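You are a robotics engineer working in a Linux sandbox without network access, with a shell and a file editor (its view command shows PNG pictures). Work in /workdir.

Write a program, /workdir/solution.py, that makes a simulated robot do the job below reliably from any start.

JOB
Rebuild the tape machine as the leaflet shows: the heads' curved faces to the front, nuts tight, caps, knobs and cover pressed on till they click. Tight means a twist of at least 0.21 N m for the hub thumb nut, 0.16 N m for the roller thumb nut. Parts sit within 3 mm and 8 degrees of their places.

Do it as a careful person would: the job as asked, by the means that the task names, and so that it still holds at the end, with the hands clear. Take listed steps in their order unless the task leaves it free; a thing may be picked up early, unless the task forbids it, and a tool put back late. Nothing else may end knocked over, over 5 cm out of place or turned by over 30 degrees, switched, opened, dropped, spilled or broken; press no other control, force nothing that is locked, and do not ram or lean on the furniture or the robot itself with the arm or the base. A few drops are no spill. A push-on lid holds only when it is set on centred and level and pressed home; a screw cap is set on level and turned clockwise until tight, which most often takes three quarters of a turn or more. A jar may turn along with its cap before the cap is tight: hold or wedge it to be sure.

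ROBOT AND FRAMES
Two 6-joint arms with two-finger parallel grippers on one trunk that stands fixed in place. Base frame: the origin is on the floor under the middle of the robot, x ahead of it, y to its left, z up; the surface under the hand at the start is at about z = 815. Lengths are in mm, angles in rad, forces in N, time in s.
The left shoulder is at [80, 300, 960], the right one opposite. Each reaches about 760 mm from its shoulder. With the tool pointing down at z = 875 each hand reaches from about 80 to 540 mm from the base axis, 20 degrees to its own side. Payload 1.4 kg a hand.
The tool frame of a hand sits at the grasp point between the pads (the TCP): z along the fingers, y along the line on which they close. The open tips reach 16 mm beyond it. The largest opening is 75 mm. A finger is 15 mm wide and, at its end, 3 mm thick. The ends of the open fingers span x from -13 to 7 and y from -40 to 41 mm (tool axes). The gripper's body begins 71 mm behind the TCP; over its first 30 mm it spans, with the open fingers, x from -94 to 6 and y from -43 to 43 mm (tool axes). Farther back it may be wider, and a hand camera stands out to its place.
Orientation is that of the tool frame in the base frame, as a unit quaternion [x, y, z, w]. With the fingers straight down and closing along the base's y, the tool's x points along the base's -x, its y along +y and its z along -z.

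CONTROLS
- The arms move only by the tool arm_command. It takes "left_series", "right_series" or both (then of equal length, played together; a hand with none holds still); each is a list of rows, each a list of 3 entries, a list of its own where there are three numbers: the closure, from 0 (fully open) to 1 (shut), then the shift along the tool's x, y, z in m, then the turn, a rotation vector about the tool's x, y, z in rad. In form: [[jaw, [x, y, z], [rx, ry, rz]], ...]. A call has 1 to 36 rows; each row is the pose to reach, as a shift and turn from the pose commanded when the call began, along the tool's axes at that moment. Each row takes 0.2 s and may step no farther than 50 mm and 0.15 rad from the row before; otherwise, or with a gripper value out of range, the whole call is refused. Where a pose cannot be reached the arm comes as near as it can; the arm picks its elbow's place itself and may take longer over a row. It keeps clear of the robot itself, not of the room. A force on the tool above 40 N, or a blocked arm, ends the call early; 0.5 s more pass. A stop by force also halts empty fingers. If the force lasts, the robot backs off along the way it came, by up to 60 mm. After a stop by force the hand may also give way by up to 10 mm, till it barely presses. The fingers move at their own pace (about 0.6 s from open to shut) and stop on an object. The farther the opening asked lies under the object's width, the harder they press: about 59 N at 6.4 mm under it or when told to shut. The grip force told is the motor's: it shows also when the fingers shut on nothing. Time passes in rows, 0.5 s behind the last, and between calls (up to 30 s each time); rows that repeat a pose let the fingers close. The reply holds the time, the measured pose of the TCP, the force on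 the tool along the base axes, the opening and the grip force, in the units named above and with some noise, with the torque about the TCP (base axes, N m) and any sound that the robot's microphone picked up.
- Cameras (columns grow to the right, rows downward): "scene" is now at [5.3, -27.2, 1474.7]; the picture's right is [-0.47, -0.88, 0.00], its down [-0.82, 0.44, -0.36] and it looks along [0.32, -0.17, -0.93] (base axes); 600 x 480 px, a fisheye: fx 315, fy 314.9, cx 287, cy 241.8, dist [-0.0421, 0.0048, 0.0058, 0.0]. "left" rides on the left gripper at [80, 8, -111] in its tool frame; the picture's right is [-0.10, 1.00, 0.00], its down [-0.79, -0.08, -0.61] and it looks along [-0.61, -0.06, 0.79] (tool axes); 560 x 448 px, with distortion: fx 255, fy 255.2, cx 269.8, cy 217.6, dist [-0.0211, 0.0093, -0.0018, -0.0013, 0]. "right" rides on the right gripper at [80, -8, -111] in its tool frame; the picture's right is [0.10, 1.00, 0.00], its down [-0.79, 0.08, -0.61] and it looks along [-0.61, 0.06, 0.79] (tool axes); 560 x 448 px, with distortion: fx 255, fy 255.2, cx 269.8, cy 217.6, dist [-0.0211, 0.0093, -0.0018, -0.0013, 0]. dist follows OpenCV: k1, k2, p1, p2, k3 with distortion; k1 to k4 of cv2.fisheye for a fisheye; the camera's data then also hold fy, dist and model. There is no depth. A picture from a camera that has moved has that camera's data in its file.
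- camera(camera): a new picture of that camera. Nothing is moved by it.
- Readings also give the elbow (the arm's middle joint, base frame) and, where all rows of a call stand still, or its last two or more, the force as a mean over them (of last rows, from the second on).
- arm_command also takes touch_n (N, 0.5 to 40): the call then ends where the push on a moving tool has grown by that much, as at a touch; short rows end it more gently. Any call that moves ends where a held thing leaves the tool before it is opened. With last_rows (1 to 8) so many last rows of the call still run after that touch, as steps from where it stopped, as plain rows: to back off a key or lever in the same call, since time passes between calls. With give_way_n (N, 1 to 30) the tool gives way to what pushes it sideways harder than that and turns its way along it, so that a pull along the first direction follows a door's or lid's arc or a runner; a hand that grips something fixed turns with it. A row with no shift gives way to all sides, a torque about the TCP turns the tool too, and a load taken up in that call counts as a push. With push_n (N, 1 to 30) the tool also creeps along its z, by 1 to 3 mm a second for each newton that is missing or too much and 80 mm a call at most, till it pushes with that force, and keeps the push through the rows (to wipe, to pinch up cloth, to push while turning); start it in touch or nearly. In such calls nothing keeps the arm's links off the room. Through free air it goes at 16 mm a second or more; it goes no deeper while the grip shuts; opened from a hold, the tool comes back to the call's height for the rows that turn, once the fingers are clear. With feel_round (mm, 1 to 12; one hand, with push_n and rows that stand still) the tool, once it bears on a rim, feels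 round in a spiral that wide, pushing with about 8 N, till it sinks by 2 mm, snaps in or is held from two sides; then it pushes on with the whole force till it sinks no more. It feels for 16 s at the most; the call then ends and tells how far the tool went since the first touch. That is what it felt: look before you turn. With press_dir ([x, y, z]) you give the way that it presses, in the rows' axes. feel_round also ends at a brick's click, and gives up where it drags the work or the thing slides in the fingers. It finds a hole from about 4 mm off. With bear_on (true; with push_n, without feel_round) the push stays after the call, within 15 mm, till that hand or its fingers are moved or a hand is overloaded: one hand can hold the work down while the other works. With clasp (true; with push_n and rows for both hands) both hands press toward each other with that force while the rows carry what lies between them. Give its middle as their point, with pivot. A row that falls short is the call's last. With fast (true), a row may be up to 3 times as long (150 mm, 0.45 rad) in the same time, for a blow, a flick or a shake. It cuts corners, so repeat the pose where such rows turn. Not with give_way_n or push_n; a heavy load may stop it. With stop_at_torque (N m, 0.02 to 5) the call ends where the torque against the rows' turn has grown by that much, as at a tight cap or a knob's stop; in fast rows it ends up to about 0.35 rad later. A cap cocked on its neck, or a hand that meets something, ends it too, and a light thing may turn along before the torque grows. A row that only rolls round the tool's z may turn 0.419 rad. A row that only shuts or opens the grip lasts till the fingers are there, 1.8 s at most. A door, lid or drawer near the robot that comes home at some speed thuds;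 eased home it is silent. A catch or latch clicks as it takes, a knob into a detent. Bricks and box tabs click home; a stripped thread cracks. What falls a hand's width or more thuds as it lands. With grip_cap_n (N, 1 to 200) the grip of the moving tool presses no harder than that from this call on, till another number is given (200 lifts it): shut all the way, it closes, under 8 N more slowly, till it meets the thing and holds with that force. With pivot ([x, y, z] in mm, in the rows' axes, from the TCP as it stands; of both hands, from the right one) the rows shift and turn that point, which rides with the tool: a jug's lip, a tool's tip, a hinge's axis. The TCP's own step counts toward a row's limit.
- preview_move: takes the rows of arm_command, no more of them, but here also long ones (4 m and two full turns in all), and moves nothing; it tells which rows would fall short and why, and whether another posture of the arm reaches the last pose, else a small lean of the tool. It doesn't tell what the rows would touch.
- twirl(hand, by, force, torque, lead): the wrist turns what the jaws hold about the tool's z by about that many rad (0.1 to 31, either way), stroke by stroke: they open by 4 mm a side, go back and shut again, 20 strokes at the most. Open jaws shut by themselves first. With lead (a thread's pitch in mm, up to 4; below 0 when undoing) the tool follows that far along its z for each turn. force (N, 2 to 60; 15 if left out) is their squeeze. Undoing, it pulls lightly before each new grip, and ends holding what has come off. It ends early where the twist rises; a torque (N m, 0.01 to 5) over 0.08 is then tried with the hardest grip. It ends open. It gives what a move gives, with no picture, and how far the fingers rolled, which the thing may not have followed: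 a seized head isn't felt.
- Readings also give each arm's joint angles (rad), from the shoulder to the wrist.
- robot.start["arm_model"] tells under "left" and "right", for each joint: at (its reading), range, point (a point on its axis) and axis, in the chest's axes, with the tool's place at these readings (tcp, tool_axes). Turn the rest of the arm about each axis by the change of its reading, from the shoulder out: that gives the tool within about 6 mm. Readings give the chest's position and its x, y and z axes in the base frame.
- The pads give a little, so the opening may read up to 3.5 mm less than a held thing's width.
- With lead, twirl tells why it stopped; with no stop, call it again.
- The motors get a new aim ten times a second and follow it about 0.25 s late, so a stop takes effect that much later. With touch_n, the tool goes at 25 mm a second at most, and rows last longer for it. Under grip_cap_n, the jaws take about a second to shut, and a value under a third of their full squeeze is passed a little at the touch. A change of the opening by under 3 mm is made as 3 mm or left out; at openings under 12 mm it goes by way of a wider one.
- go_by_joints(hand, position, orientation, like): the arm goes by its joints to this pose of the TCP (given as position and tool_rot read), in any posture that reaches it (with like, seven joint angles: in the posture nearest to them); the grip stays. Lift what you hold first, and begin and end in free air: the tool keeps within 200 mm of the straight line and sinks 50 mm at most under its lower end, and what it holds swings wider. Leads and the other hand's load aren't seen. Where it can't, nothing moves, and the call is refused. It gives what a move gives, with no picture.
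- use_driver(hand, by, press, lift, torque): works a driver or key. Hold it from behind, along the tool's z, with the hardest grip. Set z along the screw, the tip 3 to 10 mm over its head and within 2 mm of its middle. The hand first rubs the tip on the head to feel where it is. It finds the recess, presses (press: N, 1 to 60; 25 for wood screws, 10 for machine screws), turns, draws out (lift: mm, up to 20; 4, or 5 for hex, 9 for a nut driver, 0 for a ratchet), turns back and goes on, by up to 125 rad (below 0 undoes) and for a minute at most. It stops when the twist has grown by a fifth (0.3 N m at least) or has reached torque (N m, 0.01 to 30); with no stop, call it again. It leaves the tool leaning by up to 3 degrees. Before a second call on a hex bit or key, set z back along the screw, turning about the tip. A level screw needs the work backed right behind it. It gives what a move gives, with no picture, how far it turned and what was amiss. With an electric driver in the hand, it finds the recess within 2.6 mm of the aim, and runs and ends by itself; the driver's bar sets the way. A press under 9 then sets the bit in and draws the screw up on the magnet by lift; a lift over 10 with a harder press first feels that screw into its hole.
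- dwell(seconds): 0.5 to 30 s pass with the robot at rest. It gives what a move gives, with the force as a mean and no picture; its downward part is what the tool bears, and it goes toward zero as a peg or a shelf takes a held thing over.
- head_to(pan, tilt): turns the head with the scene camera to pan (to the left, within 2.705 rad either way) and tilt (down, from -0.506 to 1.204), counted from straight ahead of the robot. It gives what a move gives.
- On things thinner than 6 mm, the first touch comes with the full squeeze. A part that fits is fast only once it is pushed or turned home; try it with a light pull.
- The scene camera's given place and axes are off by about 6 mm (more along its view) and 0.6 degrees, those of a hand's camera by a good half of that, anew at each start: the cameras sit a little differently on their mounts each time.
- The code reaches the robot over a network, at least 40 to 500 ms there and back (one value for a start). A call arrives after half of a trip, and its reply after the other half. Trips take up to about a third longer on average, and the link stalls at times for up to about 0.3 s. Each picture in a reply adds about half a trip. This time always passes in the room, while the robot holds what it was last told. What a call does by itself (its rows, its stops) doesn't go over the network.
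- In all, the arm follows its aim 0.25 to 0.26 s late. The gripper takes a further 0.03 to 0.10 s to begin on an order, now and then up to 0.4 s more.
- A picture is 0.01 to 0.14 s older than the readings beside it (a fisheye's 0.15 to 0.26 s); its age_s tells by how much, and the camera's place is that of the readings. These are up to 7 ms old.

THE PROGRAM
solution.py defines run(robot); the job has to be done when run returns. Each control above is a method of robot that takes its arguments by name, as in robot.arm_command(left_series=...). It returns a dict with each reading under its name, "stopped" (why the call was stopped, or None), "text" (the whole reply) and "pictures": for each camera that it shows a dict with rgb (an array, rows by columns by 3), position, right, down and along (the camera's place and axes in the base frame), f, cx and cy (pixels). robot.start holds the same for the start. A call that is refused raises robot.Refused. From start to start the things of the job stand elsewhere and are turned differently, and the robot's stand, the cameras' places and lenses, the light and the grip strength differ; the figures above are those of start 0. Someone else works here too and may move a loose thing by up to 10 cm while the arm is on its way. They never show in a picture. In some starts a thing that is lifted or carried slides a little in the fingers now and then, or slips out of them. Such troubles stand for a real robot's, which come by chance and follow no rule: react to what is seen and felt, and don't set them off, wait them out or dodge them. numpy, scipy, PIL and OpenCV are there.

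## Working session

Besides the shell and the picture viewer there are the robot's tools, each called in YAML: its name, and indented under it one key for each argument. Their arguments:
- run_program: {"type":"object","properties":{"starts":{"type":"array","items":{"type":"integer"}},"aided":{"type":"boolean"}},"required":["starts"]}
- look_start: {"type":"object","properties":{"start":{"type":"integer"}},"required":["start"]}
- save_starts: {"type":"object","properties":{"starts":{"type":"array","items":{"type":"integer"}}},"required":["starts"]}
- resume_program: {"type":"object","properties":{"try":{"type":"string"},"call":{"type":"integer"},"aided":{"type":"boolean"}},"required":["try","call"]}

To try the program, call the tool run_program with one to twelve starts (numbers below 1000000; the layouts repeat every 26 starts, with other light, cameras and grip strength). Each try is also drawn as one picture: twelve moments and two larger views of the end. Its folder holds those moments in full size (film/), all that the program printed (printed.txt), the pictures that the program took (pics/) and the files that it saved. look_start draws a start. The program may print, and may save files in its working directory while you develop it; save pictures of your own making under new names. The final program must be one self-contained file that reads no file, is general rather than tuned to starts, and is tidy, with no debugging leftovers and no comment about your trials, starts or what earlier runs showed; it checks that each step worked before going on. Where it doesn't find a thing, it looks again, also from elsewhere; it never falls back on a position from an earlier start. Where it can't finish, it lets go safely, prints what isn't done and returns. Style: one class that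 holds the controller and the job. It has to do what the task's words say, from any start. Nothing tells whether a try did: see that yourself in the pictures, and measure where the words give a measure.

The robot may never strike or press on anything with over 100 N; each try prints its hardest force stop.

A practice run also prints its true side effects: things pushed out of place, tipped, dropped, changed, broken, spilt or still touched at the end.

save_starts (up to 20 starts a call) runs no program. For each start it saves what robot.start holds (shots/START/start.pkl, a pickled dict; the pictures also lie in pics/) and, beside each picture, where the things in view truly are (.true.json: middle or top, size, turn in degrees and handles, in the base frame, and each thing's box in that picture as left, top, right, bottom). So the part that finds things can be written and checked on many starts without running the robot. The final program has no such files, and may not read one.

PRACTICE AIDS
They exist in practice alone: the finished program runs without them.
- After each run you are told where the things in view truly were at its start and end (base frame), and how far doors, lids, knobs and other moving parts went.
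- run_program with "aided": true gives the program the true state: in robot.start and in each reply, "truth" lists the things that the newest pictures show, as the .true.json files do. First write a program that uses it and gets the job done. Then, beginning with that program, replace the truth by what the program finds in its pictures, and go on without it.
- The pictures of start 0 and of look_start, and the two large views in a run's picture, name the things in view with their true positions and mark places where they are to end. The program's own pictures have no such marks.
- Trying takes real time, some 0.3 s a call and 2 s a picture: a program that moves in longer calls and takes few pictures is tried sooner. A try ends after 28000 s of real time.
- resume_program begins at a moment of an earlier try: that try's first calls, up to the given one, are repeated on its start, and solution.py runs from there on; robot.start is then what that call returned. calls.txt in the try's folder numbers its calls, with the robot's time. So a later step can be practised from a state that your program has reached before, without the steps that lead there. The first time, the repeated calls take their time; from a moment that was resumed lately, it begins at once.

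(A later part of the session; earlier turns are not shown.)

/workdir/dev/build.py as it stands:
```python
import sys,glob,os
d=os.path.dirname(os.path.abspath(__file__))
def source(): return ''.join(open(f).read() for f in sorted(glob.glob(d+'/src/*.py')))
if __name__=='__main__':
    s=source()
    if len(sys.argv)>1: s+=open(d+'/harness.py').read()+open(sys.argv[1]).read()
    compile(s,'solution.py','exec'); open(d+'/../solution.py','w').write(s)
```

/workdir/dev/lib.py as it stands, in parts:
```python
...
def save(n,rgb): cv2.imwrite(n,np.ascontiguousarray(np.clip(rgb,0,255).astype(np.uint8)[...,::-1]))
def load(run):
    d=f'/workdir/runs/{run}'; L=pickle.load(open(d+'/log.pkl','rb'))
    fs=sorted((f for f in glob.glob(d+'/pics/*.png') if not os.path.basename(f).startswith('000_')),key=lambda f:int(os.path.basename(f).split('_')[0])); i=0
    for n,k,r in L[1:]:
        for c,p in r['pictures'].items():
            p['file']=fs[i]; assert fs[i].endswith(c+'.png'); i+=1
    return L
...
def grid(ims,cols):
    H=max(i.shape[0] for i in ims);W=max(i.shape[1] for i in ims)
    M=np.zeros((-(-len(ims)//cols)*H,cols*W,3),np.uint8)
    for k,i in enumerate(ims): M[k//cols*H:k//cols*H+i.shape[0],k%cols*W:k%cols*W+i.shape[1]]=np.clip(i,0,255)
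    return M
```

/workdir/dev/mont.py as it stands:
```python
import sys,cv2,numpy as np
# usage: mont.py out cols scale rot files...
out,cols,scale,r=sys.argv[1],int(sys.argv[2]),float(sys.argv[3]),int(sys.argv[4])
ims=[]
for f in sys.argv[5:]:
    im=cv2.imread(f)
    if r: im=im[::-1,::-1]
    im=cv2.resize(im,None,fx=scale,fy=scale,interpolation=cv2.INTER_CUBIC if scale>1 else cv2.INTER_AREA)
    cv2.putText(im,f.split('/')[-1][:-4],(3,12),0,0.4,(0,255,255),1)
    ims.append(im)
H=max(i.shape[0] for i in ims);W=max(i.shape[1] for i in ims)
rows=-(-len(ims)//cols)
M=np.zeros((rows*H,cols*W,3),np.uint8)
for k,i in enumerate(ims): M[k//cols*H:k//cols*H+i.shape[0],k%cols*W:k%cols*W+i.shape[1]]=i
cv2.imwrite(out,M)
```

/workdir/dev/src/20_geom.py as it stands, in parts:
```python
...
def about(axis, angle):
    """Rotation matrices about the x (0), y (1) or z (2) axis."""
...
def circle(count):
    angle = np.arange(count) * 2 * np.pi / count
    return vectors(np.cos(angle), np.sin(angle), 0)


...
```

run_program:
  starts: [0,1,2,3,4,5,6,7,8,9,10,11]
  aided: true

```text
start 0: the program ran to its end; ended at 72 s after 52 calls; force stops 0; side effects: none; picture: runs/011_start0/film.png
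truly, at the start (base frame, mm): reel table middle [605.0, 68.0, 747.0], turned -28.0 degrees; hub adaptor middle [612.0, -172.0, 753.0], turned 7.0 degrees; guide roller middle [621.0, 226.0, 750.0], turned 146.0 degrees; reel table middle [520.0, -666.0, 747.0], turned 110.0 degrees; guide roller middle [508.0, -557.0, 750.0], turned 87.0 degrees; erase head middle [471.0, 115.0, 751.0], turned -110.0 degrees; record head middle [407.0, 95.0, 751.0], turned -17.0 degrees; playback head middle [255.0, -28.0, 751.0], turned 125.0 degrees; capstan sleeve middle [319.0, 255.0, 752.0], turned 105.0 degrees; hub thumb nut middle [418.0, 0.0, 748.0], turned -101.0 degrees; roller cap middle [520.0, 131.0, 747.0], turned -78.0 degrees; level knob middle [468.0, 68.0, 750.0], turned -52.0 degrees; hub thumb nut middle [460.0, -453.0, 748.0], turned -87.0 degrees; roller cap middle [409.0, -516.0, 747.0], turned -104.0 degrees; level knob middle [307.0, -665.0, 750.0], turned -102.0 degrees; head cover middle [284.0, -527.0, 757.0], turned -61.0 degrees
truly, at the end (base frame, mm): reel table middle [605.0, 68.0, 747.0], turned -28.0 degrees; hub adaptor middle [612.0, -172.0, 753.0], turned 7.0 degrees; reel table middle [520.0, -666.0, 747.0], turned 110.0 degrees; guide roller middle [508.0, -557.0, 750.0], turned 87.0 degrees; playback head middle [255.0, -28.0, 751.0], turned 125.0 degrees; pinch roller middle [590.0, -508.0, 750.0], turned 29.0 degrees; hub thumb nut middle [418.0, 0.0, 748.0], turned -101.0 degrees; level knob middle [468.0, 68.0, 750.0], turned -52.0 degrees; hub thumb nut middle [460.0, -453.0, 748.0], turned -87.0 degrees; roller cap middle [409.0, -516.0, 747.0], turned -104.0 degrees; level knob middle [307.0, -665.0, 750.0], turned -102.0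 degrees; head cover middle [284.0, -527.0, 757.0], turned -61.0 degrees; roller thumb nut middle [259.0, -423.0, 748.0], turned -116.0 degrees; tape machine deck record key middle [299.0, -369.0, 785.0], slid to -0.0 (shut 0.0, open 2.0); tape machine deck play key middle [299.0, -337.0, 785.0], slid to -0.0 (shut 0.0, open 2.0); tape machine deck stop key middle [299.0, -305.0, 785.0], slid to -0.0 (shut 0.0, open 2.0)
truly, parts that move: tape machine deck record key slides from 0 (shut) to 2 (open) mm: -0 at the start, -0 to -0 on the way, -0 at the end; tape machine deck play key slides from 0 (shut) to 2 (open) mm: -0 at the start, -0 to -0 on the way, -0 at the end; tape machine deck stop key slides from 0 (shut) to 2 (open) mm: -0 at the start, -0 to -0 on the way, -0 at the end; tape machine deck rewind key slides from 0 (shut) to 2 (open) mm: -0 at the start, -0 to -0 on the way, -0 at the end

start 1: the program ran to its end; ended at 88 s after 52 calls; force stops 0; side effects: none; picture: runs/011_start1/film.png
truly, at the start (base frame, mm): reel table middle [314.0, 97.0, 747.0], turned 26.0 degrees; hub adaptor middle [698.0, 139.0, 753.0], turned -23.0 degrees; guide roller middle [342.0, -13.0, 750.0], turned -95.0 degrees; reel table middle [654.0, -186.0, 747.0], turned -106.0 degrees; hub adaptor middle [655.0, -320.0, 753.0], turned -74.0 degrees; guide roller middle [329.0, -713.0, 750.0], turned -53.0 degrees; erase head middle [414.0, 71.0, 751.0], turned -78.0 degrees; record head middle [300.0, -80.0, 751.0], turned -91.0 degrees; playback head middle [542.0, -44.0, 751.0], turned -84.0 degrees; capstan sleeve middle [533.0, 237.0, 752.0], turned 85.0 degrees; pinch roller middle [429.0, -526.0, 750.0], turned -41.0 degrees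; hub thumb nut middle [418.0, -56.0, 748.0], turned -118.0 degrees; roller cap middle [521.0, 141.0, 747.0], turned -51.0 degrees; level knob middle [448.0, 167.0, 750.0], turned -7.0 degrees; hub thumb nut middle [616.0, -487.0, 748.0], turned -78.0 degrees; roller cap middle [540.0, -747.0, 747.0], turned 154.0 degrees
truly, at the end (base frame, mm): hub adaptor middle [698.0, 139.0, 753.0], turned -23.0 degrees; guide roller middle [342.0, -13.0, 750.0], turned -95.0 degrees; reel table middle [654.0, -186.0, 747.0], turned -106.0 degrees; hub adaptor middle [655.0, -320.0, 753.0], turned -74.0 degrees; erase head middle [414.0, 71.0, 751.0], turned -78.0 degrees; record head middle [300.0, -80.0, 751.0], turned -91.0 degrees; playback head middle [542.0, -44.0, 751.0], turned -84.0 degrees; pinch roller middle [429.0, -526.0, 750.0], turned -41.0 degrees; hub thumb nut middle [418.0, -56.0, 748.0], turned -118.0 degrees; hub thumb nut middle [616.0, -487.0, 748.0], turned -78.0 degrees; roller cap middle [540.0, -747.0, 747.0], turned 154.0 degrees; level knob middle [346.0, -655.0, 750.0], turned 81.0 degrees; head cover middle [349.0, -566.0, 757.0], turned -68.0 degrees; roller thumb nut middle [431.0, -584.0, 748.0], turned -73.0 degrees; tape machine deck record key middle [349.0, -419.0, 785.0], slid to -0.0 (shut 0.0, open 2.0); tape machine deck play key middle [349.0, -387.0, 785.0], slid to -0.0 (shut 0.0, open 2.0)
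truly, parts that move: tape machine deck record key slides from 0 (shut) to 2 (open) mm: -0 at the start, -0 to -0 on the way, -0 at the end; tape machine deck play key slides from 0 (shut) to 2 (open) mm: -0 at the start, -0 to -0 on the way, -0 at the end; tape machine deck stop key slides from 0 (shut) to 2 (open) mm: -0 at the start, -0 to -0 on the way, -0 at the end; tape machine deck rewind key slides from 0 (shut) to 2 (open) mm: -0 at the start, -0 to -0 on the way, -0 at the end

start 2: the program ran to its end; ended at 75 s after 52 calls; force stops 0; side effects: none; picture: runs/011_start2/film.png
truly, at the start (base frame, mm): reel table middle [512.0, -80.0, 747.0], turned 25.0 degrees; hub adaptor middle [409.0, 302.0, 753.0], turned 154.0 degrees; guide roller middle [184.0, 133.0, 750.0], turned 154.0 degrees; reel table middle [513.0, -222.0, 747.0], turned 64.0 degrees; hub adaptor middle [439.0, -400.0, 753.0], turned 98.0 degrees; guide roller middle [520.0, -556.0, 750.0], turned 4.0 degrees; erase head middle [206.0, 190.0, 751.0], turned -122.0 degrees; record head middle [261.0, 203.0, 751.0], turned -64.0 degrees; playback head middle [294.0, 93.0, 751.0], turned -122.0 degrees; capstan sleeve middle [169.0, 14.0, 752.0], turned -9.0 degrees; hub thumb nut middle [415.0, 149.0, 748.0], turned -79.0 degrees; roller cap middle [281.0, 298.0, 747.0], turned -102.0 degrees; level knob middle [193.0, 236.0, 750.0], turned 103.0 degrees; hub thumb nut middle [296.0, -446.0, 748.0], turned -86.0 degrees; roller cap middle [381.0, -536.0, 747.0], turned -86.0 degrees; level knob middle [375.0, -396.0, 750.0], turned -98.0 degrees
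truly, at the end (base frame, mm): reel table middle [512.0, -80.0, 747.0], turned 25.0 degrees; reel table middle [513.0, -222.0, 747.0], turned 64.0 degrees; hub adaptor middle [439.0, -400.0, 753.0], turned 98.0 degrees; guide roller middle [520.0, -556.0, 750.0], turned 4.0 degrees; pinch roller middle [273.0, -637.0, 750.0], turned -13.0 degrees; hub thumb nut middle [296.0, -446.0, 748.0], turned -86.0 degrees; roller cap middle [381.0, -536.0, 747.0], turned -86.0 degrees; level knob middle [375.0, -396.0, 750.0], turned -98.0 degrees; head cover middle [183.0, -477.0, 757.0], turned -90.0 degrees; roller thumb nut middle [242.0, -384.0, 748.0], turned 86.0 degrees; tape machine deck record key middle [199.0, -269.0, 785.0], slid to -0.0 (shut 0.0, open 2.0); tape machine deck play key middle [199.0, -237.0, 785.0], slid to -0.0 (shut 0.0, open 2.0); tape machine deck stop key middle [199.0, -205.0, 785.0], slid to -0.0 (shut 0.0, open 2.0); tape machine deck rewind key middle [199.0, -173.0, 785.0], slid to -0.0 (shut 0.0, open 2.0)
truly, parts that move: tape machine deck rewind key slides from 0 (shut) to 2 (open) mm: -0 at the start, -0 to -0 on the way, -0 at the end; tape machine deck stop key slides from 0 (shut) to 2 (open) mm: -0 at the start, -0 to -0 on the way, -0 at the end; tape machine deck play key slides from 0 (shut) to 2 (open) mm: -0 at the start, -0 to -0 on the way, -0 at the end; tape machine deck record key slides from 0 (shut) to 2 (open) mm: -0 at the start, -0 to -0 on the way, -0 at the end

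start 3: the program ran to its end; ended at 84 s after 52 calls; force stops 0; side effects: none; picture: runs/011_start3/film.png
truly, at the start (base frame, mm): reel table middle [501.0, 514.0, 747.0], turned 3.0 degrees; hub adaptor middle [662.0, 263.0, 753.0], turned 119.0 degrees; guide roller middle [618.0, 490.0, 750.0], turned -142.0 degrees; reel table middle [703.0, -210.0, 747.0], turned -161.0 degrees; hub adaptor middle [455.0, -236.0, 753.0], turned -22.0 degrees; guide roller middle [381.0, -121.0, 750.0], turned 100.0 degrees; erase head middle [358.0, 209.0, 751.0], turned -57.0 degrees; record head middle [378.0, 150.0, 751.0], turned 162.0 degrees; playback head middle [420.0, 251.0, 751.0], turned -92.0 degrees; pinch roller middle [378.0, -17.0, 750.0], turned 10.0 degrees; hub thumb nut middle [497.0, 326.0, 748.0], turned -59.0 degrees; roller cap middle [553.0, 303.0, 747.0], turned 7.0 degrees; level knob middle [457.0, 391.0, 750.0], turned -93.0 degrees; hub thumb nut middle [629.0, -269.0, 748.0], turned -65.0 degrees; roller cap middle [619.0, -451.0, 747.0], turned -90.0 degrees; level knob middle [563.0, -277.0, 750.0], turned -76.0 degrees
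truly, at the end (base frame, mm): reel table middle [501.0, 514.0, 747.0], turned 3.0 degrees; reel table middle [703.0, -210.0, 747.0], turned -161.0 degrees; hub adaptor middle [455.0, -236.0, 753.0], turned -22.0 degrees; guide roller middle [381.0, -121.0, 750.0], turned 100.0 degrees; pinch roller middle [378.0, -17.0, 750.0], turned 10.0 degrees; hub thumb nut middle [629.0, -269.0, 748.0], turned -65.0 degrees; roller cap middle [619.0, -451.0, 747.0], turned -90.0 degrees; level knob middle [563.0, -277.0, 750.0], turned -76.0 degrees; head cover middle [373.0, -310.0, 757.0], turned -92.0 degrees; roller thumb nut middle [493.0, -326.0, 748.0], turned -82.0 degrees
truly, parts that move: tape machine deck rewind key slides from 0 (shut) to 2 (open) mm: -0 at the start, -0 to -0 on the way, -0 at the end; tape machine deck stop key slides from 0 (shut) to 2 (open) mm: -0 at the start, -0 to -0 on the way, -0 at the end; tape machine deck play key slides from 0 (shut) to 2 (open) mm: -0 at the start, -0 to -0 on the way, -0 at the end; tape machine deck record key slides from 0 (shut) to 2 (open) mm: -0 at the start, -0 to -0 on the way, -0 at the end

start 4: the program ran to its end; ended at 84 s after 52 calls; force stops 0; side effects: none; picture: runs/011_start4/film.png
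truly, at the start (base frame, mm): hub adaptor middle [618.0, 500.0, 753.0], turned 119.0 degrees; guide roller middle [314.0, 125.0, 750.0], turned -7.0 degrees; reel table middle [583.0, -178.0, 747.0], turned -176.0 degrees; hub adaptor middle [509.0, -289.0, 753.0], turned 66.0 degrees; guide roller middle [300.0, -32.0, 750.0], turned 100.0 degrees; erase head middle [435.0, 377.0, 751.0], turned -74.0 degrees; record head middle [309.0, 350.0, 751.0], turned -115.0 degrees; playback head middle [413.0, 324.0, 751.0], turned -112.0 degrees; capstan sleeve middle [597.0, 340.0, 752.0], turned 1.0 degrees; pinch roller middle [638.0, -286.0, 750.0], turned -150.0 degrees; hub thumb nut middle [535.0, 347.0, 748.0], turned 39.0 degrees; roller cap middle [355.0, 400.0, 747.0], turned -22.0 degrees; level knob middle [375.0, 444.0, 750.0], turned -69.0 degrees; hub thumb nut middle [385.0, -145.0, 748.0], turned -121.0 degrees; roller cap middle [390.0, -347.0, 747.0], turned 151.0 degrees; level knob middle [439.0, -378.0, 750.0], turned -80.0 degrees
truly, at the end (base frame, mm): reel table middle [583.0, -178.0, 747.0], turned -176.0 degrees; hub adaptor middle [509.0, -289.0, 753.0], turned 66.0 degrees; guide roller middle [300.0, -32.0, 750.0], turned 100.0 degrees; pinch roller middle [638.0, -286.0, 750.0], turned -150.0 degrees; roller cap middle [355.0, 400.0, 747.0], turned -22.0 degrees; level knob middle [375.0, 444.0, 750.0], turned -69.0 degrees; hub thumb nut middle [385.0, -145.0, 748.0], turned -121.0 degrees; roller cap middle [390.0, -347.0, 747.0], turned 151.0 degrees; level knob middle [439.0, -378.0, 750.0], turned -80.0 degrees; head cover middle [344.0, -261.0, 757.0], turned -92.0 degrees; roller thumb nut middle [416.0, -268.0, 748.0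], turned -90.0 degrees
truly, parts that move: tape machine deck play key slides from 0 (shut) to 2 (open) mm: -0 at the start, -0 to -0 on the way, -0 at the end; tape machine deck stop key slides from 0 (shut) to 2 (open) mm: -0 at the start, -0 to -0 on the way, -0 at the end; tape machine deck record key slides from 0 (shut) to 2 (open) mm: -0 at the start, -0 to -0 on the way, -0 at the end; tape machine deck rewind key slides from 0 (shut) to 2 (open) mm: -0 at the start, -0 to -0 on the way, -0 at the end

start 5: the program ran to its end; ended at 71 s after 52 calls; force stops 0; side effects: none; picture: runs/011_start5/film.png
truly, at the start (base frame, mm): reel table middle [568.0, 401.0, 747.0], turned -30.0 degrees; hub adaptor middle [268.0, 631.0, 753.0], turned 153.0 degrees; guide roller middle [471.0, 645.0, 750.0], turned -2.0 degrees; reel table middle [548.0, -230.0, 747.0], turned 47.0 degrees; hub adaptor middle [270.0, 50.0, 753.0], turned 11.0 degrees; erase head middle [358.0, 484.0, 751.0], turned -103.0 degrees; record head middle [246.0, 303.0, 751.0], turned -150.0 degrees; playback head middle [308.0, 390.0, 751.0], turned -105.0 degrees; capstan sleeve middle [290.0, 560.0, 752.0], turned -124.0 degrees; pinch roller middle [446.0, -302.0, 750.0], turned 168.0 degrees; hub thumb nut middle [456.0, 393.0, 748.0], turned -100.0 degrees; roller cap middle [544.0, 481.0, 747.0], turned -94.0 degrees; level knob middle [422.0, 544.0, 750.0], turned -30.0 degrees; hub thumb nut middle [515.0, -105.0, 748.0], turned -83.0 degrees; roller cap middle [445.0, -228.0, 747.0], turned 136.0 degrees; level knob middle [370.0, -246.0, 750.0], turned -73.0 degrees
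truly, at the end (base frame, mm): hub adaptor middle [268.0, 631.0, 753.0], turned 153.0 degrees; guide roller middle [471.0, 645.0, 750.0], turned -2.0 degrees; reel table middle [548.0, -230.0, 747.0], turned 47.0 degrees; hub adaptor middle [270.0, 50.0, 753.0], turned 11.0 degrees; erase head middle [358.0, 484.0, 751.0], turned -103.0 degrees; playback head middle [308.0, 390.0, 751.0], turned -105.0 degrees; capstan sleeve middle [290.0, 560.0, 752.0], turned -124.0 degrees; pinch roller middle [446.0, -302.0, 750.0], turned 168.0 degrees; roller cap middle [544.0, 481.0, 747.0], turned -94.0 degrees; level knob middle [422.0, 544.0, 750.0], turned -30.0 degrees; hub thumb nut middle [515.0, -105.0, 748.0], turned -83.0 degrees; roller cap middle [445.0, -228.0, 747.0], turned 136.0 degrees; level knob middle [370.0, -246.0, 750.0], turned -73.0 degrees; head cover middle [267.0, -148.0, 757.0], turned 41.0 degrees; roller thumb nut middle [369.0, -176.0, 748.0], turned -120.0 degrees
truly, parts that move: tape machine deck rewind key slides from 0 (shut) to 2 (open) mm: -0 at the start, -0 to -0 on the way, -0 at the end; tape machine deck stop key slides from 0 (shut) to 2 (open) mm: -0 at the start, -0 to -0 on the way, -0 at the end; tape machine deck play key slides from 0 (shut) to 2 (open) mm: -0 at the start, -0 to -0 on the way, -0 at the end; tape machine deck record key slides from 0 (shut) to 2 (open) mm: -0 at the start, -0 to -0 on the way, -0 at the end

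start 6: the program ran to its end; ended at 80 s after 52 calls; force stops 0; side effects: none; picture: runs/011_start6/film.png
truly, at the start (base frame, mm): reel table middle [382.0, 550.0, 747.0], turned 102.0 degrees; hub adaptor middle [491.0, 333.0, 753.0], turned 11.0 degrees; guide roller middle [473.0, 419.0, 750.0], turned 137.0 degrees; reel table middle [227.0, -393.0, 747.0], turned -157.0 degrees; hub adaptor middle [582.0, -369.0, 753.0], turned -22.0 degrees; guide roller middle [562.0, -289.0, 750.0], turned 170.0 degrees; erase head middle [252.0, 345.0, 751.0], turned -102.0 degrees; record head middle [222.0, 195.0, 751.0], turned -98.0 degrees; playback head middle [250.0, 265.0, 751.0], turned -75.0 degrees; capstan sleeve middle [528.0, 270.0, 752.0], turned 118.0 degrees; pinch roller middle [245.0, -488.0, 750.0], turned -66.0 degrees; hub thumb nut middle [337.0, 254.0, 748.0], turned -69.0 degrees; roller cap middle [419.0, 325.0, 747.0], turned 8.0 degrees; level knob middle [288.0, 422.0, 750.0], turned -66.0 degrees; hub thumb nut middle [288.0, -238.0, 748.0], turned -2.0 degrees; roller cap middle [301.0, -339.0, 747.0], turned -101.0 degrees
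truly, at the end (base frame, mm): reel table middle [382.0, 550.0, 747.0], turned 102.0 degrees; guide roller middle [473.0, 419.0, 750.0], turned 137.0 degrees; reel table middle [227.0, -393.0, 747.0], turned -157.0 degrees; hub adaptor middle [582.0, -369.0, 753.0], turned -22.0 degrees; guide roller middle [562.0, -289.0, 750.0], turned 170.0 degrees; erase head middle [252.0, 345.0, 751.0], turned -102.0 degrees; pinch roller middle [245.0, -488.0, 750.0], turned -66.0 degrees; roller cap middle [419.0, 325.0, 747.0], turned 8.0 degrees; level knob middle [288.0, 422.0, 750.0], turned -66.0 degrees; hub thumb nut middle [288.0, -238.0, 748.0], turned -2.0 degrees; roller cap middle [301.0, -339.0, 747.0], turned -101.0 degrees; level knob middle [371.0, -313.0, 750.0], turned 39.0 degrees; head cover middle [223.0, -247.0, 757.0], turned -98.0 degrees; roller thumb nut middle [431.0, -281.0, 748.0], turned -111.0 degrees
truly, parts that move: tape machine deck rewind key slides from 0 (shut) to 2 (open) mm: -0 at the start, -0 to -0 on the way, -0 at the end; tape machine deck stop key slides from 0 (shut) to 2 (open) mm: -0 at the start, -0 to -0 on the way, -0 at the end; tape machine deck play key slides from 0 (shut) to 2 (open) mm: -0 at the start, -0 to -0 on the way, -0 at the end; tape machine deck record key slides from 0 (shut) to 2 (open) mm: -0 at the start, -0 to -0 on the way, -0 at the end

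start 7: the program ran to its end; ended at 74 s after 52 calls; force stops 0; side effects: none; picture: runs/011_start7/film.png
truly, at the start (base frame, mm): reel table middle [413.0, 434.0, 747.0], turned -91.0 degrees; hub adaptor middle [345.0, 336.0, 753.0], turned 177.0 degrees; guide roller middle [532.0, 297.0, 750.0], turned -1.0 degrees; reel table middle [668.0, -305.0, 747.0], turned -50.0 degrees; hub adaptor middle [672.0, -218.0, 753.0], turned 98.0 degrees; guide roller middle [326.0, -65.0, 750.0], turned 94.0 degrees; erase head middle [435.0, 286.0, 751.0], turned -165.0 degrees; record head middle [379.0, 274.0, 751.0], turned -56.0 degrees; playback head middle [302.0, 107.0, 751.0], turned -121.0 degrees; capstan sleeve middle [554.0, 449.0, 752.0], turned -89.0 degrees; pinch roller middle [475.0, -543.0, 750.0], turned -11.0 degrees; hub thumb nut middle [568.0, 246.0, 748.0], turned -162.0 degrees; roller cap middle [616.0, 352.0, 747.0], turned -83.0 degrees; level knob middle [503.0, 250.0, 750.0], turned -67.0 degrees; hub thumb nut middle [419.0, -255.0, 748.0], turned -68.0 degrees; roller cap middle [342.0, -489.0, 747.0], turned -128.0 degrees
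truly, at the end (base frame, mm): reel table middle [413.0, 434.0, 747.0], turned -91.0 degrees; hub adaptor middle [345.0, 336.0, 753.0], turned 177.0 degrees; reel table middle [668.0, -305.0, 747.0], turned -50.0 degrees; hub adaptor middle [672.0, -218.0, 753.0], turned 98.0 degrees; guide roller middle [326.0, -65.0, 750.0], turned 94.0 degrees; pinch roller middle [475.0, -543.0, 750.0], turned -11.0 degrees; hub thumb nut middle [419.0, -255.0, 748.0], turned -68.0 degrees; roller cap middle [342.0, -489.0, 747.0], turned -128.0 degrees; level knob middle [413.0, -349.0, 750.0], turned -108.0 degrees; head cover middle [318.0, -297.0, 757.0], turned -87.0 degrees; roller thumb nut middle [529.0, -360.0, 748.0], turned -12.0 degrees
truly, parts that move: tape machine deck rewind key slides from 0 (shut) to 2 (open) mm: -0 at the start, -0 to -0 on the way, -0 at the end; tape machine deck stop key slides from 0 (shut) to 2 (open) mm: -0 at the start, -0 to -0 on the way, -0 at the end; tape machine deck play key slides from 0 (shut) to 2 (open) mm: -0 at the start, -0 to -0 on the way, -0 at the end; tape machine deck record key slides from 0 (shut) to 2 (open) mm: -0 at the start, -0 to -0 on the way, -0 at the end

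start 8: the program ran to its end; ended at 69 s after 52 calls; force stops 0; side effects: none; picture: runs/011_start8/film.png
truly, at the start (base frame, mm): reel table middle [309.0, 92.0, 747.0], turned 175.0 degrees; hub adaptor middle [591.0, 278.0, 753.0], turned 30.0 degrees; guide roller middle [681.0, 339.0, 750.0], turned -161.0 degrees; reel table middle [637.0, -298.0, 747.0], turned 12.0 degrees; hub adaptor middle [567.0, -398.0, 753.0], turned -90.0 degrees; guide roller middle [319.0, -51.0, 750.0], turned -74.0 degrees; erase head middle [421.0, 329.0, 751.0], turned 130.0 degrees; record head middle [330.0, 306.0, 751.0], turned -109.0 degrees; playback head middle [403.0, 270.0, 751.0], turned -115.0 degrees; capstan sleeve middle [598.0, 346.0, 752.0], turned -44.0 degrees; pinch roller middle [345.0, -393.0, 750.0], turned -45.0 degrees; hub thumb nut middle [488.0, 338.0, 748.0], turned -112.0 degrees; roller cap middle [596.0, 442.0, 747.0], turned -66.0 degrees; level knob middle [345.0, 409.0, 750.0], turned 150.0 degrees; hub thumb nut middle [473.0, -202.0, 748.0], turned -65.0 degrees; roller cap middle [452.0, -313.0, 747.0], turned 160.0 degrees
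truly, at the end (base frame, mm): reel table middle [637.0, -298.0, 747.0], turned 12.0 degrees; hub adaptor middle [567.0, -398.0, 753.0], turned -90.0 degrees; guide roller middle [319.0, -51.0, 750.0], turned -74.0 degrees; pinch roller middle [345.0, -393.0, 750.0], turned -45.0 degrees; level knob middle [345.0, 409.0, 750.0], turned 150.0 degrees; hub thumb nut middle [473.0, -202.0, 748.0], turned -65.0 degrees; roller cap middle [452.0, -313.0, 747.0], turned 160.0 degrees; level knob middle [538.0, -310.0, 750.0], turned -73.0 degrees; head cover middle [337.0, -249.0, 757.0], turned -87.0 degrees; roller thumb nut middle [407.0, -259.0, 748.0], turned -96.0 degrees
truly, parts that move: tape machine deck play key slides from 0 (shut) to 2 (open) mm: -0 at the start, -0 to -0 on the way, -0 at the end; tape machine deck record key slides from 0 (shut) to 2 (open) mm: -0 at the start, -0 to -0 on the way, -0 at the end; tape machine deck rewind key slides from 0 (shut) to 2 (open) mm: -0 at the start, -0 to -0 on the way, -0 at the end

start 9: the program ran to its end; ended at 83 s after 52 calls; force stops 0; side effects: none; picture: runs/011_start9/film.png
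truly, at the start (base frame, mm): reel table middle [492.0, 503.0, 747.0], turned -26.0 degrees; hub adaptor middle [635.0, 248.0, 753.0], turned 143.0 degrees; hub adaptor middle [419.0, -561.0, 753.0], turned 176.0 degrees; guide roller middle [729.0, -244.0, 750.0], turned 28.0 degrees; record head middle [379.0, 218.0, 751.0], turned -71.0 degrees; playback head middle [446.0, 206.0, 751.0], turned -69.0 degrees; capstan sleeve middle [367.0, 136.0, 752.0], turned -43.0 degrees; pinch roller middle [581.0, -488.0, 750.0], turned -163.0 degrees; hub thumb nut middle [433.0, 273.0, 748.0], turned 122.0 degrees; level knob middle [385.0, 363.0, 750.0], turned -148.0 degrees; hub thumb nut middle [471.0, -271.0, 748.0], turned 29.0 degrees; roller cap middle [539.0, -350.0, 747.0], turned 90.0 degrees; level knob middle [461.0, -408.0, 750.0], turned -70.0 degrees; head cover middle [397.0, -384.0, 757.0], turned -90.0 degrees; roller thumb nut middle [485.0, -341.0, 748.0], turned -20.0 degrees; tape machine deck rewind key middle [399.0, -73.0, 785.0], slid to -0.0 (shut 0.0, open 2.0)
truly, at the end (base frame, mm): reel table middle [492.0, 503.0, 747.0], turned -26.0 degrees; reel table middle [691.0, -71.0, 747.0], turned 63.0 degrees; hub adaptor middle [419.0, -561.0, 753.0], turned 176.0 degrees; guide roller middle [729.0, -244.0, 750.0], turned 28.0 degrees; pinch roller middle [581.0, -488.0, 750.0], turned -163.0 degrees; level knob middle [385.0, 363.0, 750.0], turned -148.0 degrees; hub thumb nut middle [471.0, -271.0, 748.0], turned 29.0 degrees; roller cap middle [539.0, -350.0, 747.0], turned 90.0 degrees; level knob middle [461.0, -408.0, 750.0], turned -70.0 degrees; head cover middle [397.0, -384.0, 757.0], turned -90.0 degrees; roller thumb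 nut middle [485.0, -341.0, 748.0], turned -20.0 degrees
truly, parts that move: tape machine deck rewind key slides from 0 (shut) to 2 (open) mm: -0 at the start, -0 to -0 on the way, -0 at the end; tape machine deck record key slides from 0 (shut) to 2 (open) mm: -0 at the start, -0 to -0 on the way, -0 at the end; tape machine deck stop key slides from 0 (shut) to 2 (open) mm: -0 at the start, -0 to -0 on the way, -0 at the end; tape machine deck play key slides from 0 (shut) to 2 (open) mm: -0 at the start, -0 to -0 on the way, -0 at the end

start 10: the program ran to its end; ended at 71 s after 52 calls; force stops 0; side effects: none; picture: runs/011_start10/film.png
truly, at the start (base frame, mm): reel table middle [476.0, 362.0, 747.0], turned 176.0 degrees; hub adaptor middle [502.0, 479.0, 753.0], turned 61.0 degrees; guide roller middle [320.0, 586.0, 750.0], turned -69.0 degrees; reel table middle [516.0, -295.0, 747.0], turned 92.0 degrees; hub adaptor middle [486.0, -182.0, 753.0], turned -170.0 degrees; guide roller middle [230.0, 61.0, 750.0], turned -57.0 degrees; erase head middle [300.0, 423.0, 751.0], turned -89.0 degrees; record head middle [231.0, 379.0, 751.0], turned -96.0 degrees; playback head middle [284.0, 353.0, 751.0], turned -56.0 degrees; capstan sleeve middle [374.0, 300.0, 752.0], turned -120.0 degrees; pinch roller middle [324.0, -402.0, 750.0], turned 70.0 degrees; hub thumb nut middle [331.0, 291.0, 748.0], turned -93.0 degrees; roller cap middle [413.0, 492.0, 747.0], turned 66.0 degrees; level knob middle [235.0, 459.0, 750.0], turned 169.0 degrees; hub thumb nut middle [370.0, -154.0, 748.0], turned -104.0 degrees; roller cap middle [476.0, -354.0, 747.0], turned -87.0 degrees
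truly, at the end (base frame, mm): hub adaptor middle [502.0, 479.0, 753.0], turned 61.0 degrees; guide roller middle [320.0, 586.0, 750.0], turned -69.0 degrees; reel table middle [516.0, -295.0, 747.0], turned 92.0 degrees; hub adaptor middle [486.0, -182.0, 753.0], turned -170.0 degrees; erase head middle [300.0, 423.0, 751.0], turned -89.0 degrees; record head middle [231.0, 379.0, 751.0], turned -96.0 degrees; pinch roller middle [324.0, -402.0, 750.0], turned 70.0 degrees; roller cap middle [413.0, 492.0, 747.0], turned 66.0 degrees; level knob middle [235.0, 459.0, 750.0], turned 169.0 degrees; hub thumb nut middle [370.0, -154.0, 748.0], turned -104.0 degrees; roller cap middle [476.0, -354.0, 747.0], turned -87.0 degrees; level knob middle [394.0, -300.0, 750.0], turned -17.0 degrees; head cover middle [214.0, -254.0, 757.0], turned -94.0 degrees; roller thumb nut middle [310.0, -192.0, 748.0], turned -43.0 degrees
truly, parts that move: tape machine deck rewind key slides from 0 (shut) to 2 (open) mm: -0 at the start, -0 to -0 on the way, -0 at the end; tape machine deck stop key slides from 0 (shut) to 2 (open) mm: -0 at the start, -0 to -0 on the way, -0 at the end; tape machine deck play key slides from 0 (shut) to 2 (open) mm: -0 at the start, -0 to -0 on the way, -0 at the end; tape machine deck record key slides from 0 (shut) to 2 (open) mm: -0 at the start, -0 to -0 on the way, -0 at the end

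start 11: the program ran to its end; ended at 80 s after 52 calls; force stops 0; side effects: none; picture: runs/011_start11/film.png
truly, at the start (base frame, mm): reel table middle [609.0, 82.0, 747.0], turned -127.0 degrees; hub adaptor middle [507.0, 495.0, 753.0], turned 86.0 degrees; guide roller middle [615.0, 236.0, 750.0], turned 136.0 degrees; reel table middle [565.0, -336.0, 747.0], turned -137.0 degrees; hub adaptor middle [525.0, -466.0, 753.0], turned 99.0 degrees; guide roller middle [394.0, -468.0, 750.0], turned 0.0 degrees; erase head middle [305.0, 238.0, 751.0], turned -79.0 degrees; record head middle [394.0, 335.0, 751.0], turned -41.0 degrees; playback head middle [238.0, 250.0, 751.0], turned -89.0 degrees; capstan sleeve middle [329.0, 380.0, 752.0], turned 131.0 degrees; pinch roller middle [599.0, -34.0, 750.0], turned 171.0 degrees; hub thumb nut middle [360.0, 253.0, 748.0], turned -102.0 degrees; roller cap middle [517.0, 382.0, 747.0], turned -116.0 degrees; level knob middle [349.0, 302.0, 750.0], turned -85.0 degrees; hub thumb nut middle [420.0, -243.0, 748.0], turned -75.0 degrees; roller cap middle [377.0, -383.0, 747.0], turned 165.0 degrees
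truly, at the end (base frame, mm): reel table middle [609.0, 82.0, 747.0], turned -127.0 degrees; hub adaptor middle [507.0, 495.0, 753.0], turned 86.0 degrees; reel table middle [565.0, -336.0, 747.0], turned -137.0 degrees; hub adaptor middle [525.0, -466.0, 753.0], turned 99.0 degrees; guide roller middle [394.0, -468.0, 750.0], turned 0.0 degrees; capstan sleeve middle [329.0, 380.0, 752.0], turned 131.0 degrees; pinch roller middle [599.0, -34.0, 750.0], turned 171.0 degrees; hub thumb nut middle [420.0, -243.0, 748.0], turned -75.0 degrees; roller cap middle [377.0, -383.0, 747.0], turned 165.0 degrees; level knob middle [424.0, -311.0, 750.0], turned 104.0 degrees; head cover middle [311.0, -275.0, 757.0], turned -126.0 degrees; roller thumb nut middle [482.0, -316.0, 748.0], turned -29.0 degrees
truly, parts that move: tape machine deck rewind key slides from 0 (shut) to 2 (open) mm: -0 at the start, -0 to -0 on the way, -0 at the end; tape machine deck record key slides from 0 (shut) to 2 (open) mm: -0 at the start, -0 to -0 on the way, -0 at the end; tape machine deck stop key slides from 0 (shut) to 2 (open) mm: -0 at the start, -0 to -0 on the way, -0 at the end; tape machine deck play key slides from 0 (shut) to 2 (open) mm: -0 at the start, -0 to -0 on the way, -0 at the end
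```

```bash
cd /workdir/dev; cat > truth.py <<'E'
from lib import *
def run_of(n): return ('011' if n<12 else '010')+f'_start{n}'
def layout(n):
    L=pickle.load(open(f'/workdir/runs/{run_of(n)}/log.pkl','rb'))
    T={}
    for _,_,r in L:
        for t in r.get('truth',[]):
            c=t.get('centre',t.get('top'))
            T.setdefault((t['name'],round(c[0]/3),round(c[1]/3)),t)
    out=[]
    for t in T.values():
        c=np.array(t['centre'])
        if not any(o['name']==t['name'] and np.linalg.norm(np.array(o['centre'])-c)<8 for o in out): out.append(t)
    return out
if __name__=='__main__':
    A={}
    for n in range(24):
        A[n]=layout(n)
        names=[t['name'] for t in A[n]]
        print(n,len(names),[ (t['name'],np.round(t['centre']).tolist()) for t in A[n] if 'record key' in t['name']],[x for x in names if not any(k in x for k in ('key','reel table','adaptor','roller','head','sleeve','nut','knob'))], sum(any(k in x for k in ('reel table','adaptor','roller','head','sleeve','nut','knob')) for x in names))
    pickle.dump(A,open('layouts.pkl','wb'))
    print(A[0][0]); print([t for t in A[0] if 'cover' in t['name'] or 'erase' in t['name']])
E
OMP_NUM_THREADS=1 python3 truth.py
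```

```text
0 24 [('tape machine deck record key', [299.0, -369.0, 785.0])] ['leaflet'] 19
1 24 [('tape machine deck record key', [349.0, -419.0, 785.0])] ['leaflet'] 19
2 26 [('tape machine deck record key', [199.0, -269.0, 785.0])] ['alignment tape spool', 'leaflet', 'alignment tape spool'] 19
3 24 [('tape machine deck record key', [399.0, -119.0, 785.0])] ['leaflet'] 19
4 25 [('tape machine deck record key', [349.0, -69.0, 785.0])] ['alignment tape spool', 'leaflet'] 19
5 25 [('tape machine deck record key', [299.0, 31.0, 785.0])] ['leaflet', 'alignment tape spool', 'alignment tape spool'] 18
6 26 [('tape machine deck record key', [249.0, -119.0, 785.0])] ['alignment tape spool', 'leaflet', 'alignment tape spool'] 19
7 24 [('tape machine deck record key', [349.0, -169.0, 785.0])] ['leaflet'] 19
8 24 [('tape machine deck record key', [349.0, -119.0, 785.0])] ['leaflet', 'alignment tape spool'] 19
9 23 [('tape machine deck record key', [399.0, -169.0, 785.0])] ['leaflet'] 18
10 26 [('tape machine deck record key', [249.0, -69.0, 785.0])] ['alignment tape spool', 'leaflet', 'alignment tape spool'] 19
11 26 [('tape machine deck record key', [299.0, -119.0, 785.0])] ['alignment tape spool', 'leaflet', 'alignment tape spool'] 19
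12 26 [('tape machine deck record key', [299.0, -219.0, 785.0])] ['alignment tape spool', 'leaflet', 'alignment tape spool'] 19
13 26 [('tape machine deck record key', [299.0, -19.0, 785.0])] ['alignment tape spool', 'leaflet', 'alignment tape spool'] 19
14 25 [('tape machine deck record key', [349.0, -119.0, 785.0])] ['leaflet', 'alignment tape spool'] 19
15 25 [('tape machine deck record key', [299.0, -119.0, 785.0])] ['alignment tape spool', 'leaflet'] 19
16 24 [('tape machine deck record key', [399.0, -269.0, 785.0])] ['leaflet'] 19
17 25 [('tape machine deck record key', [349.0, -19.0, 785.0])] ['leaflet', 'alignment tape spool'] 19
18 26 [('tape machine deck record key', [299.0, -69.0, 785.0])] ['alignment tape spool', 'leaflet', 'alignment tape spool'] 19
19 25 [('tape machine deck record key', [349.0, 81.0, 785.0])] ['leaflet', 'alignment tape spool'] 19
20 26 [('tape machine deck record key', [249.0, -169.0, 785.0])] ['alignment tape spool', 'leaflet', 'alignment tape spool'] 19
21 26 [('tape machine deck record key', [299.0, -369.0, 785.0])] ['medium diffuser block', 'alignment tape spool', 'leaflet'] 19
22 26 [('tape machine deck record key', [299.0, -69.0, 785.0])] ['alignment tape spool', 'leaflet', 'alignment tape spool'] 19
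23 24 [('tape machine deck record key', [399.0, -69.0, 785.0])] ['leaflet'] 19
{'name': 'reel table', 'centre': [605.0, 68.0, 747.0], 'size': [56.0, 56.0, 14.0], 'yaw': -28.0, 'tilt': 0, 'foot_top_z': [740.0, 754.0]}
[{'name': 'erase head', 'centre': [471.0, 115.0, 751.0], 'size': [24.0, 23.0, 23.0], 'yaw': -110.0, 'tilt': 0, 'foot_top_z': [740.0, 763.0]}, {'name': 'head cover', 'centre': [284.0, -527.0, 757.0], 'size': [107.0, 41.0, 34.0], 'yaw': -61.0, 'tilt': 0, 'foot_top_z': [740.0, 774.0]}]
```

```bash
cd /workdir; python3 dev/mont.py /tmp/a.png 3 1 0 runs/011_start0/pics/{006,009,012}_scene.png runs/011_start9/pics/{006,009,012}_scene.png
```

```text
(no output)
```

View /tmp/a.png

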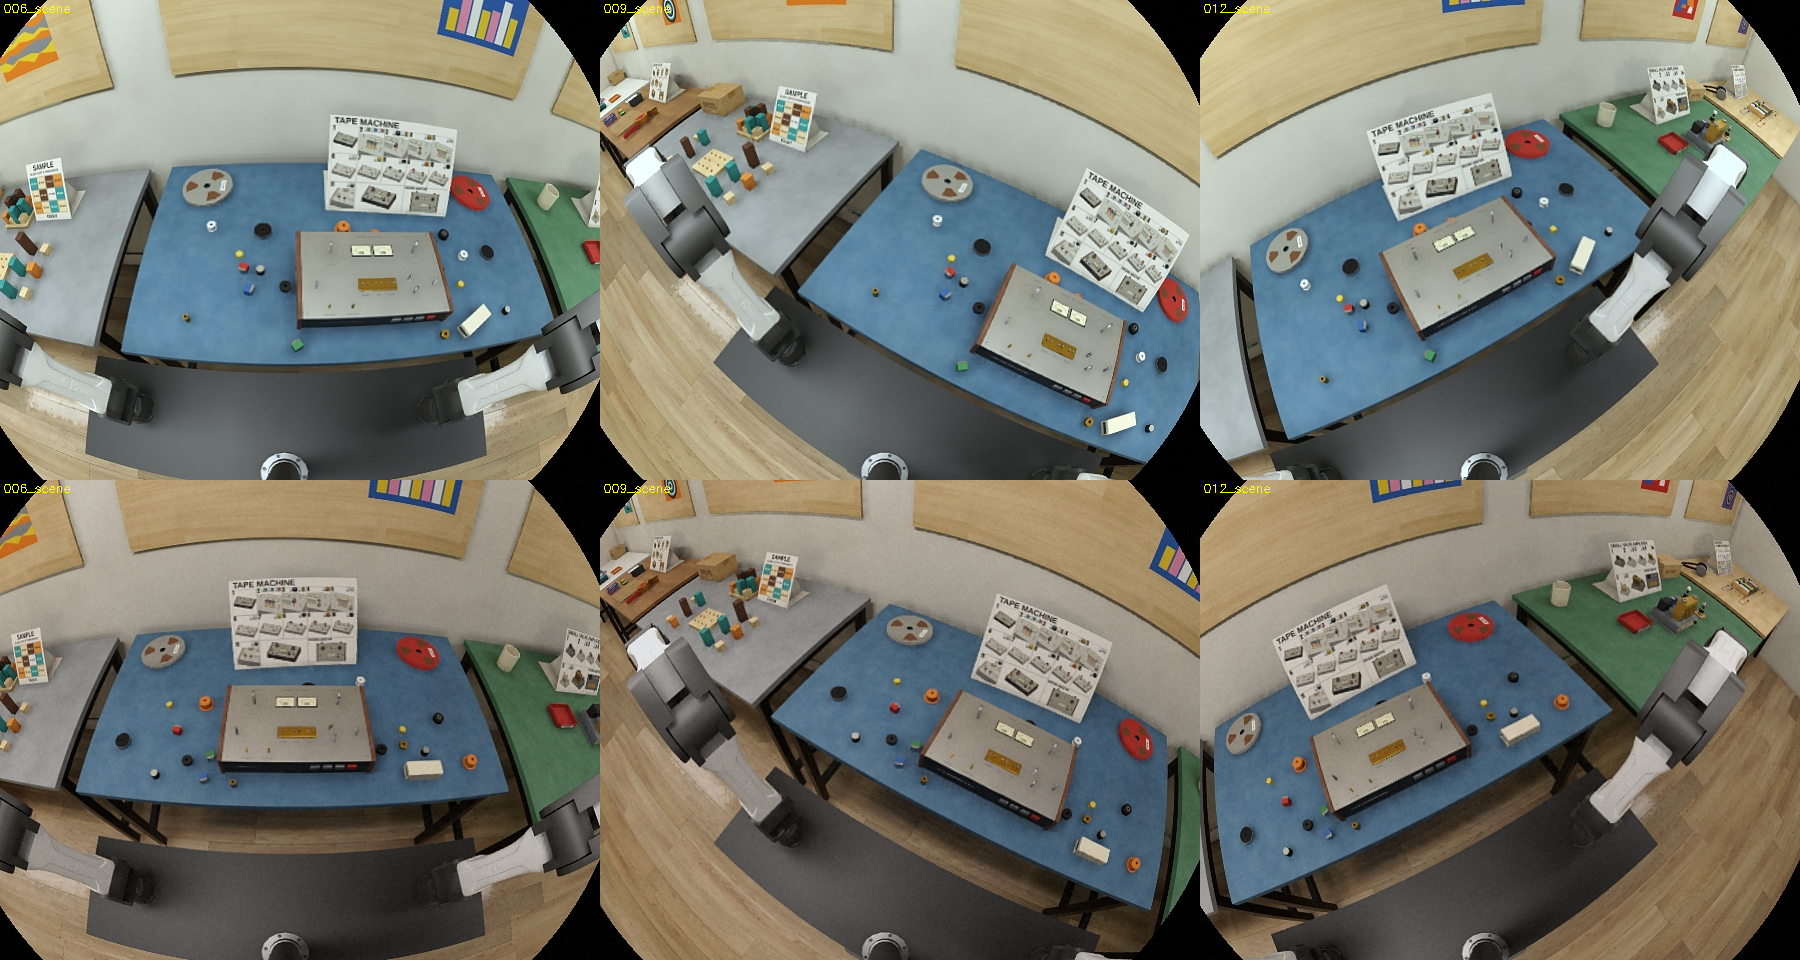

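```bash
cd /workdir/dev; cat > t11.py <<'E'
from lib import *
A=pickle.load(open('layouts.pkl','rb'))
col={'reel table':(0,0,0),'hub adaptor':(255,120,0),'guide roller':(255,255,255),'erase head':(255,0,0),'record head':(0,0,255),'playback head':(0,160,0),'capstan sleeve':(150,110,0),'pinch roller':(60,60,60),'hub thumb nut':(80,0,80),'roller cap':(255,255,0),'level knob':(130,130,130),'head cover':(240,230,190),'roller thumb nut':(190,150,0)}
ims=[]
for n in range(24):
    s=0.28; im=np.full((250,450,3),(150,190,220),np.uint8)
    P=lambda x,y:(int(225-y*s),int(245-x*s))
    k=[t for t in A[n] if 'record key' in t['name']][0]['centre']; d=(k[0]+126,k[1]+144)
    cv2.rectangle(im,P(d[0]-125,d[1]-200),P(d[0]+125,d[1]+200),(170,170,160),-1)
    cv2.rectangle(im,P(0,-420),P(145,420),(60,60,60),-1)
    for sy in (300,-300):
        for r in (480,650): cv2.circle(im,P(60,sy),int(r*s),(120,160,190),1)
    for t in A[n]:
        c=t['centre']
        if 'key' in t['name']: continue
        if t['name'] in col and 'cover' not in t['name']: cv2.circle(im,P(*c[:2]),int(round(t['size'][0]/2*s)),col[t['name']],-1)
        else:
            pts=np.array([(a*t['size'][0]/2,b*t['size'][1]/2,0) for a,b in((1,1),(1,-1),(-1,-1),(-1,1))])@about(2,np.radians(t['yaw'])).T+c
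            cv2.polylines(im,[np.array([P(*p[:2]) for p in pts])],True,col.get(t['name'],(200,0,200)),1)
    cv2.putText(im,str(n),(3,15),0,0.5,(0,0,0),1); im[:,-1]=0; im[-1]=0
    ims.append(im)
save('/tmp/a.png',grid(ims,4))
print([t for t in A[21] if 'diffuser' in t['name'] or 'leaflet' in t['name'] or 'spool' in t['name']])
for n in range(24):
    k=[t for t in A[n] if 'record key' in t['name']][0]['centre']; d=np.array((k[0]+126,k[1]+144,810))
    print(n,[(t['name'][:4],(np.array(t['centre'])-d).astype(int).tolist(),t['yaw']) for t in A[n] if 'leaflet' in t['name'] or 'spool' in t['name']])
E
OMP_NUM_THREADS=1 python3 t11.py
```

```text
[{'name': 'medium diffuser block', 'centre': [430.0, 883.0, 767.0], 'size': [36.0, 36.0, 55.0], 'yaw': -89.0, 'tilt': 0, 'foot_top_z': [740.0, 795.0]}, {'name': 'alignment tape spool', 'centre': [800.0, 272.0, 746.0], 'size': [178.0, 178.0, 12.0], 'yaw': 180.0, 'tilt': 0, 'foot_top_z': [740.0, 752.0]}, {'name': 'leaflet', 'centre': [783.0, -349.0, 873.0], 'size': [420.0, 193.0, 265.0], 'yaw': -85.0, 'tilt': 0, 'foot_top_z': [740.0, 1005.0]}]
0 [('leaf', [352, -115, 63], -92.0)]
1 [('leaf', [365, -27, 63], -84.0)]
2 [('alig', [375, 497, -64], 180.0), ('leaf', [364, 118, 63], -94.0), ('alig', [375, -483, -64], 180.0)]
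3 [('leaf', [341, 27, 63], -86.0)]
4 [('alig', [375, -483, -64], 180.0), ('leaf', [314, -76, 63], -76.0)]
5 [('leaf', [354, 122, 63], -83.0), ('alig', [375, 497, -64], -180.0), ('alig', [375, -483, -64], -180.0)]
6 [('alig', [375, 497, -64], 180.0), ('leaf', [323, 44, 63], -96.0), ('alig', [375, -483, -64], 180.0)]
7 [('leaf', [318, 100, 63], -80.0)]
8 [('leaf', [300, 46, 63], -81.0), ('alig', [375, -483, -64], 180.0)]
9 [('leaf', [375, -3, 63], -85.0)]
10 [('alig', [375, 497, -64], 180.0), ('leaf', [321, 70, 63], -75.0), ('alig', [375, -483, -64], 180.0)]
11 [('alig', [375, 497, -64], 180.0), ('leaf', [362, 96, 63], -86.0), ('alig', [375, -483, -64], 180.0)]
12 [('alig', [375, 497, -64], 180.0), ('leaf', [373, -23, 63], -90.0), ('alig', [375, -483, -64], 180.0)]
13 [('alig', [375, 497, -64], -180.0), ('leaf', [306, -59, 63], -90.0), ('alig', [375, -483, -64], -180.0)]
14 [('leaf', [344, -47, 63], -90.0), ('alig', [375, -483, -64], -180.0)]
15 [('alig', [375, -483, -64], 180.0), ('leaf', [375, 32, 63], -87.0)]
16 [('leaf', [305, 42, 63], -81.0)]
17 [('leaf', [356, 1, 63], -87.0), ('alig', [375, -483, -64], 180.0)]
18 [('alig', [375, 497, -64], -180.0), ('leaf', [381, 44, 63], -89.0), ('alig', [375, -483, -64], -180.0)]
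19 [('leaf', [364, 20, 63], -92.0), ('alig', [375, -483, -64], -180.0)]
20 [('alig', [375, 497, -64], 180.0), ('leaf', [347, -93, 63], -93.0), ('alig', [375, -483, -64], 180.0)]
21 [('alig', [375, 497, -64], 180.0), ('leaf', [358, -124, 63], -85.0)]
22 [('alig', [375, 497, -64], -180.0), ('leaf', [375, -72, 63], -88.0), ('alig', [375, -483, -64], -180.0)]
23 [('leaf', [361, 23, 63], -92.0)]
```

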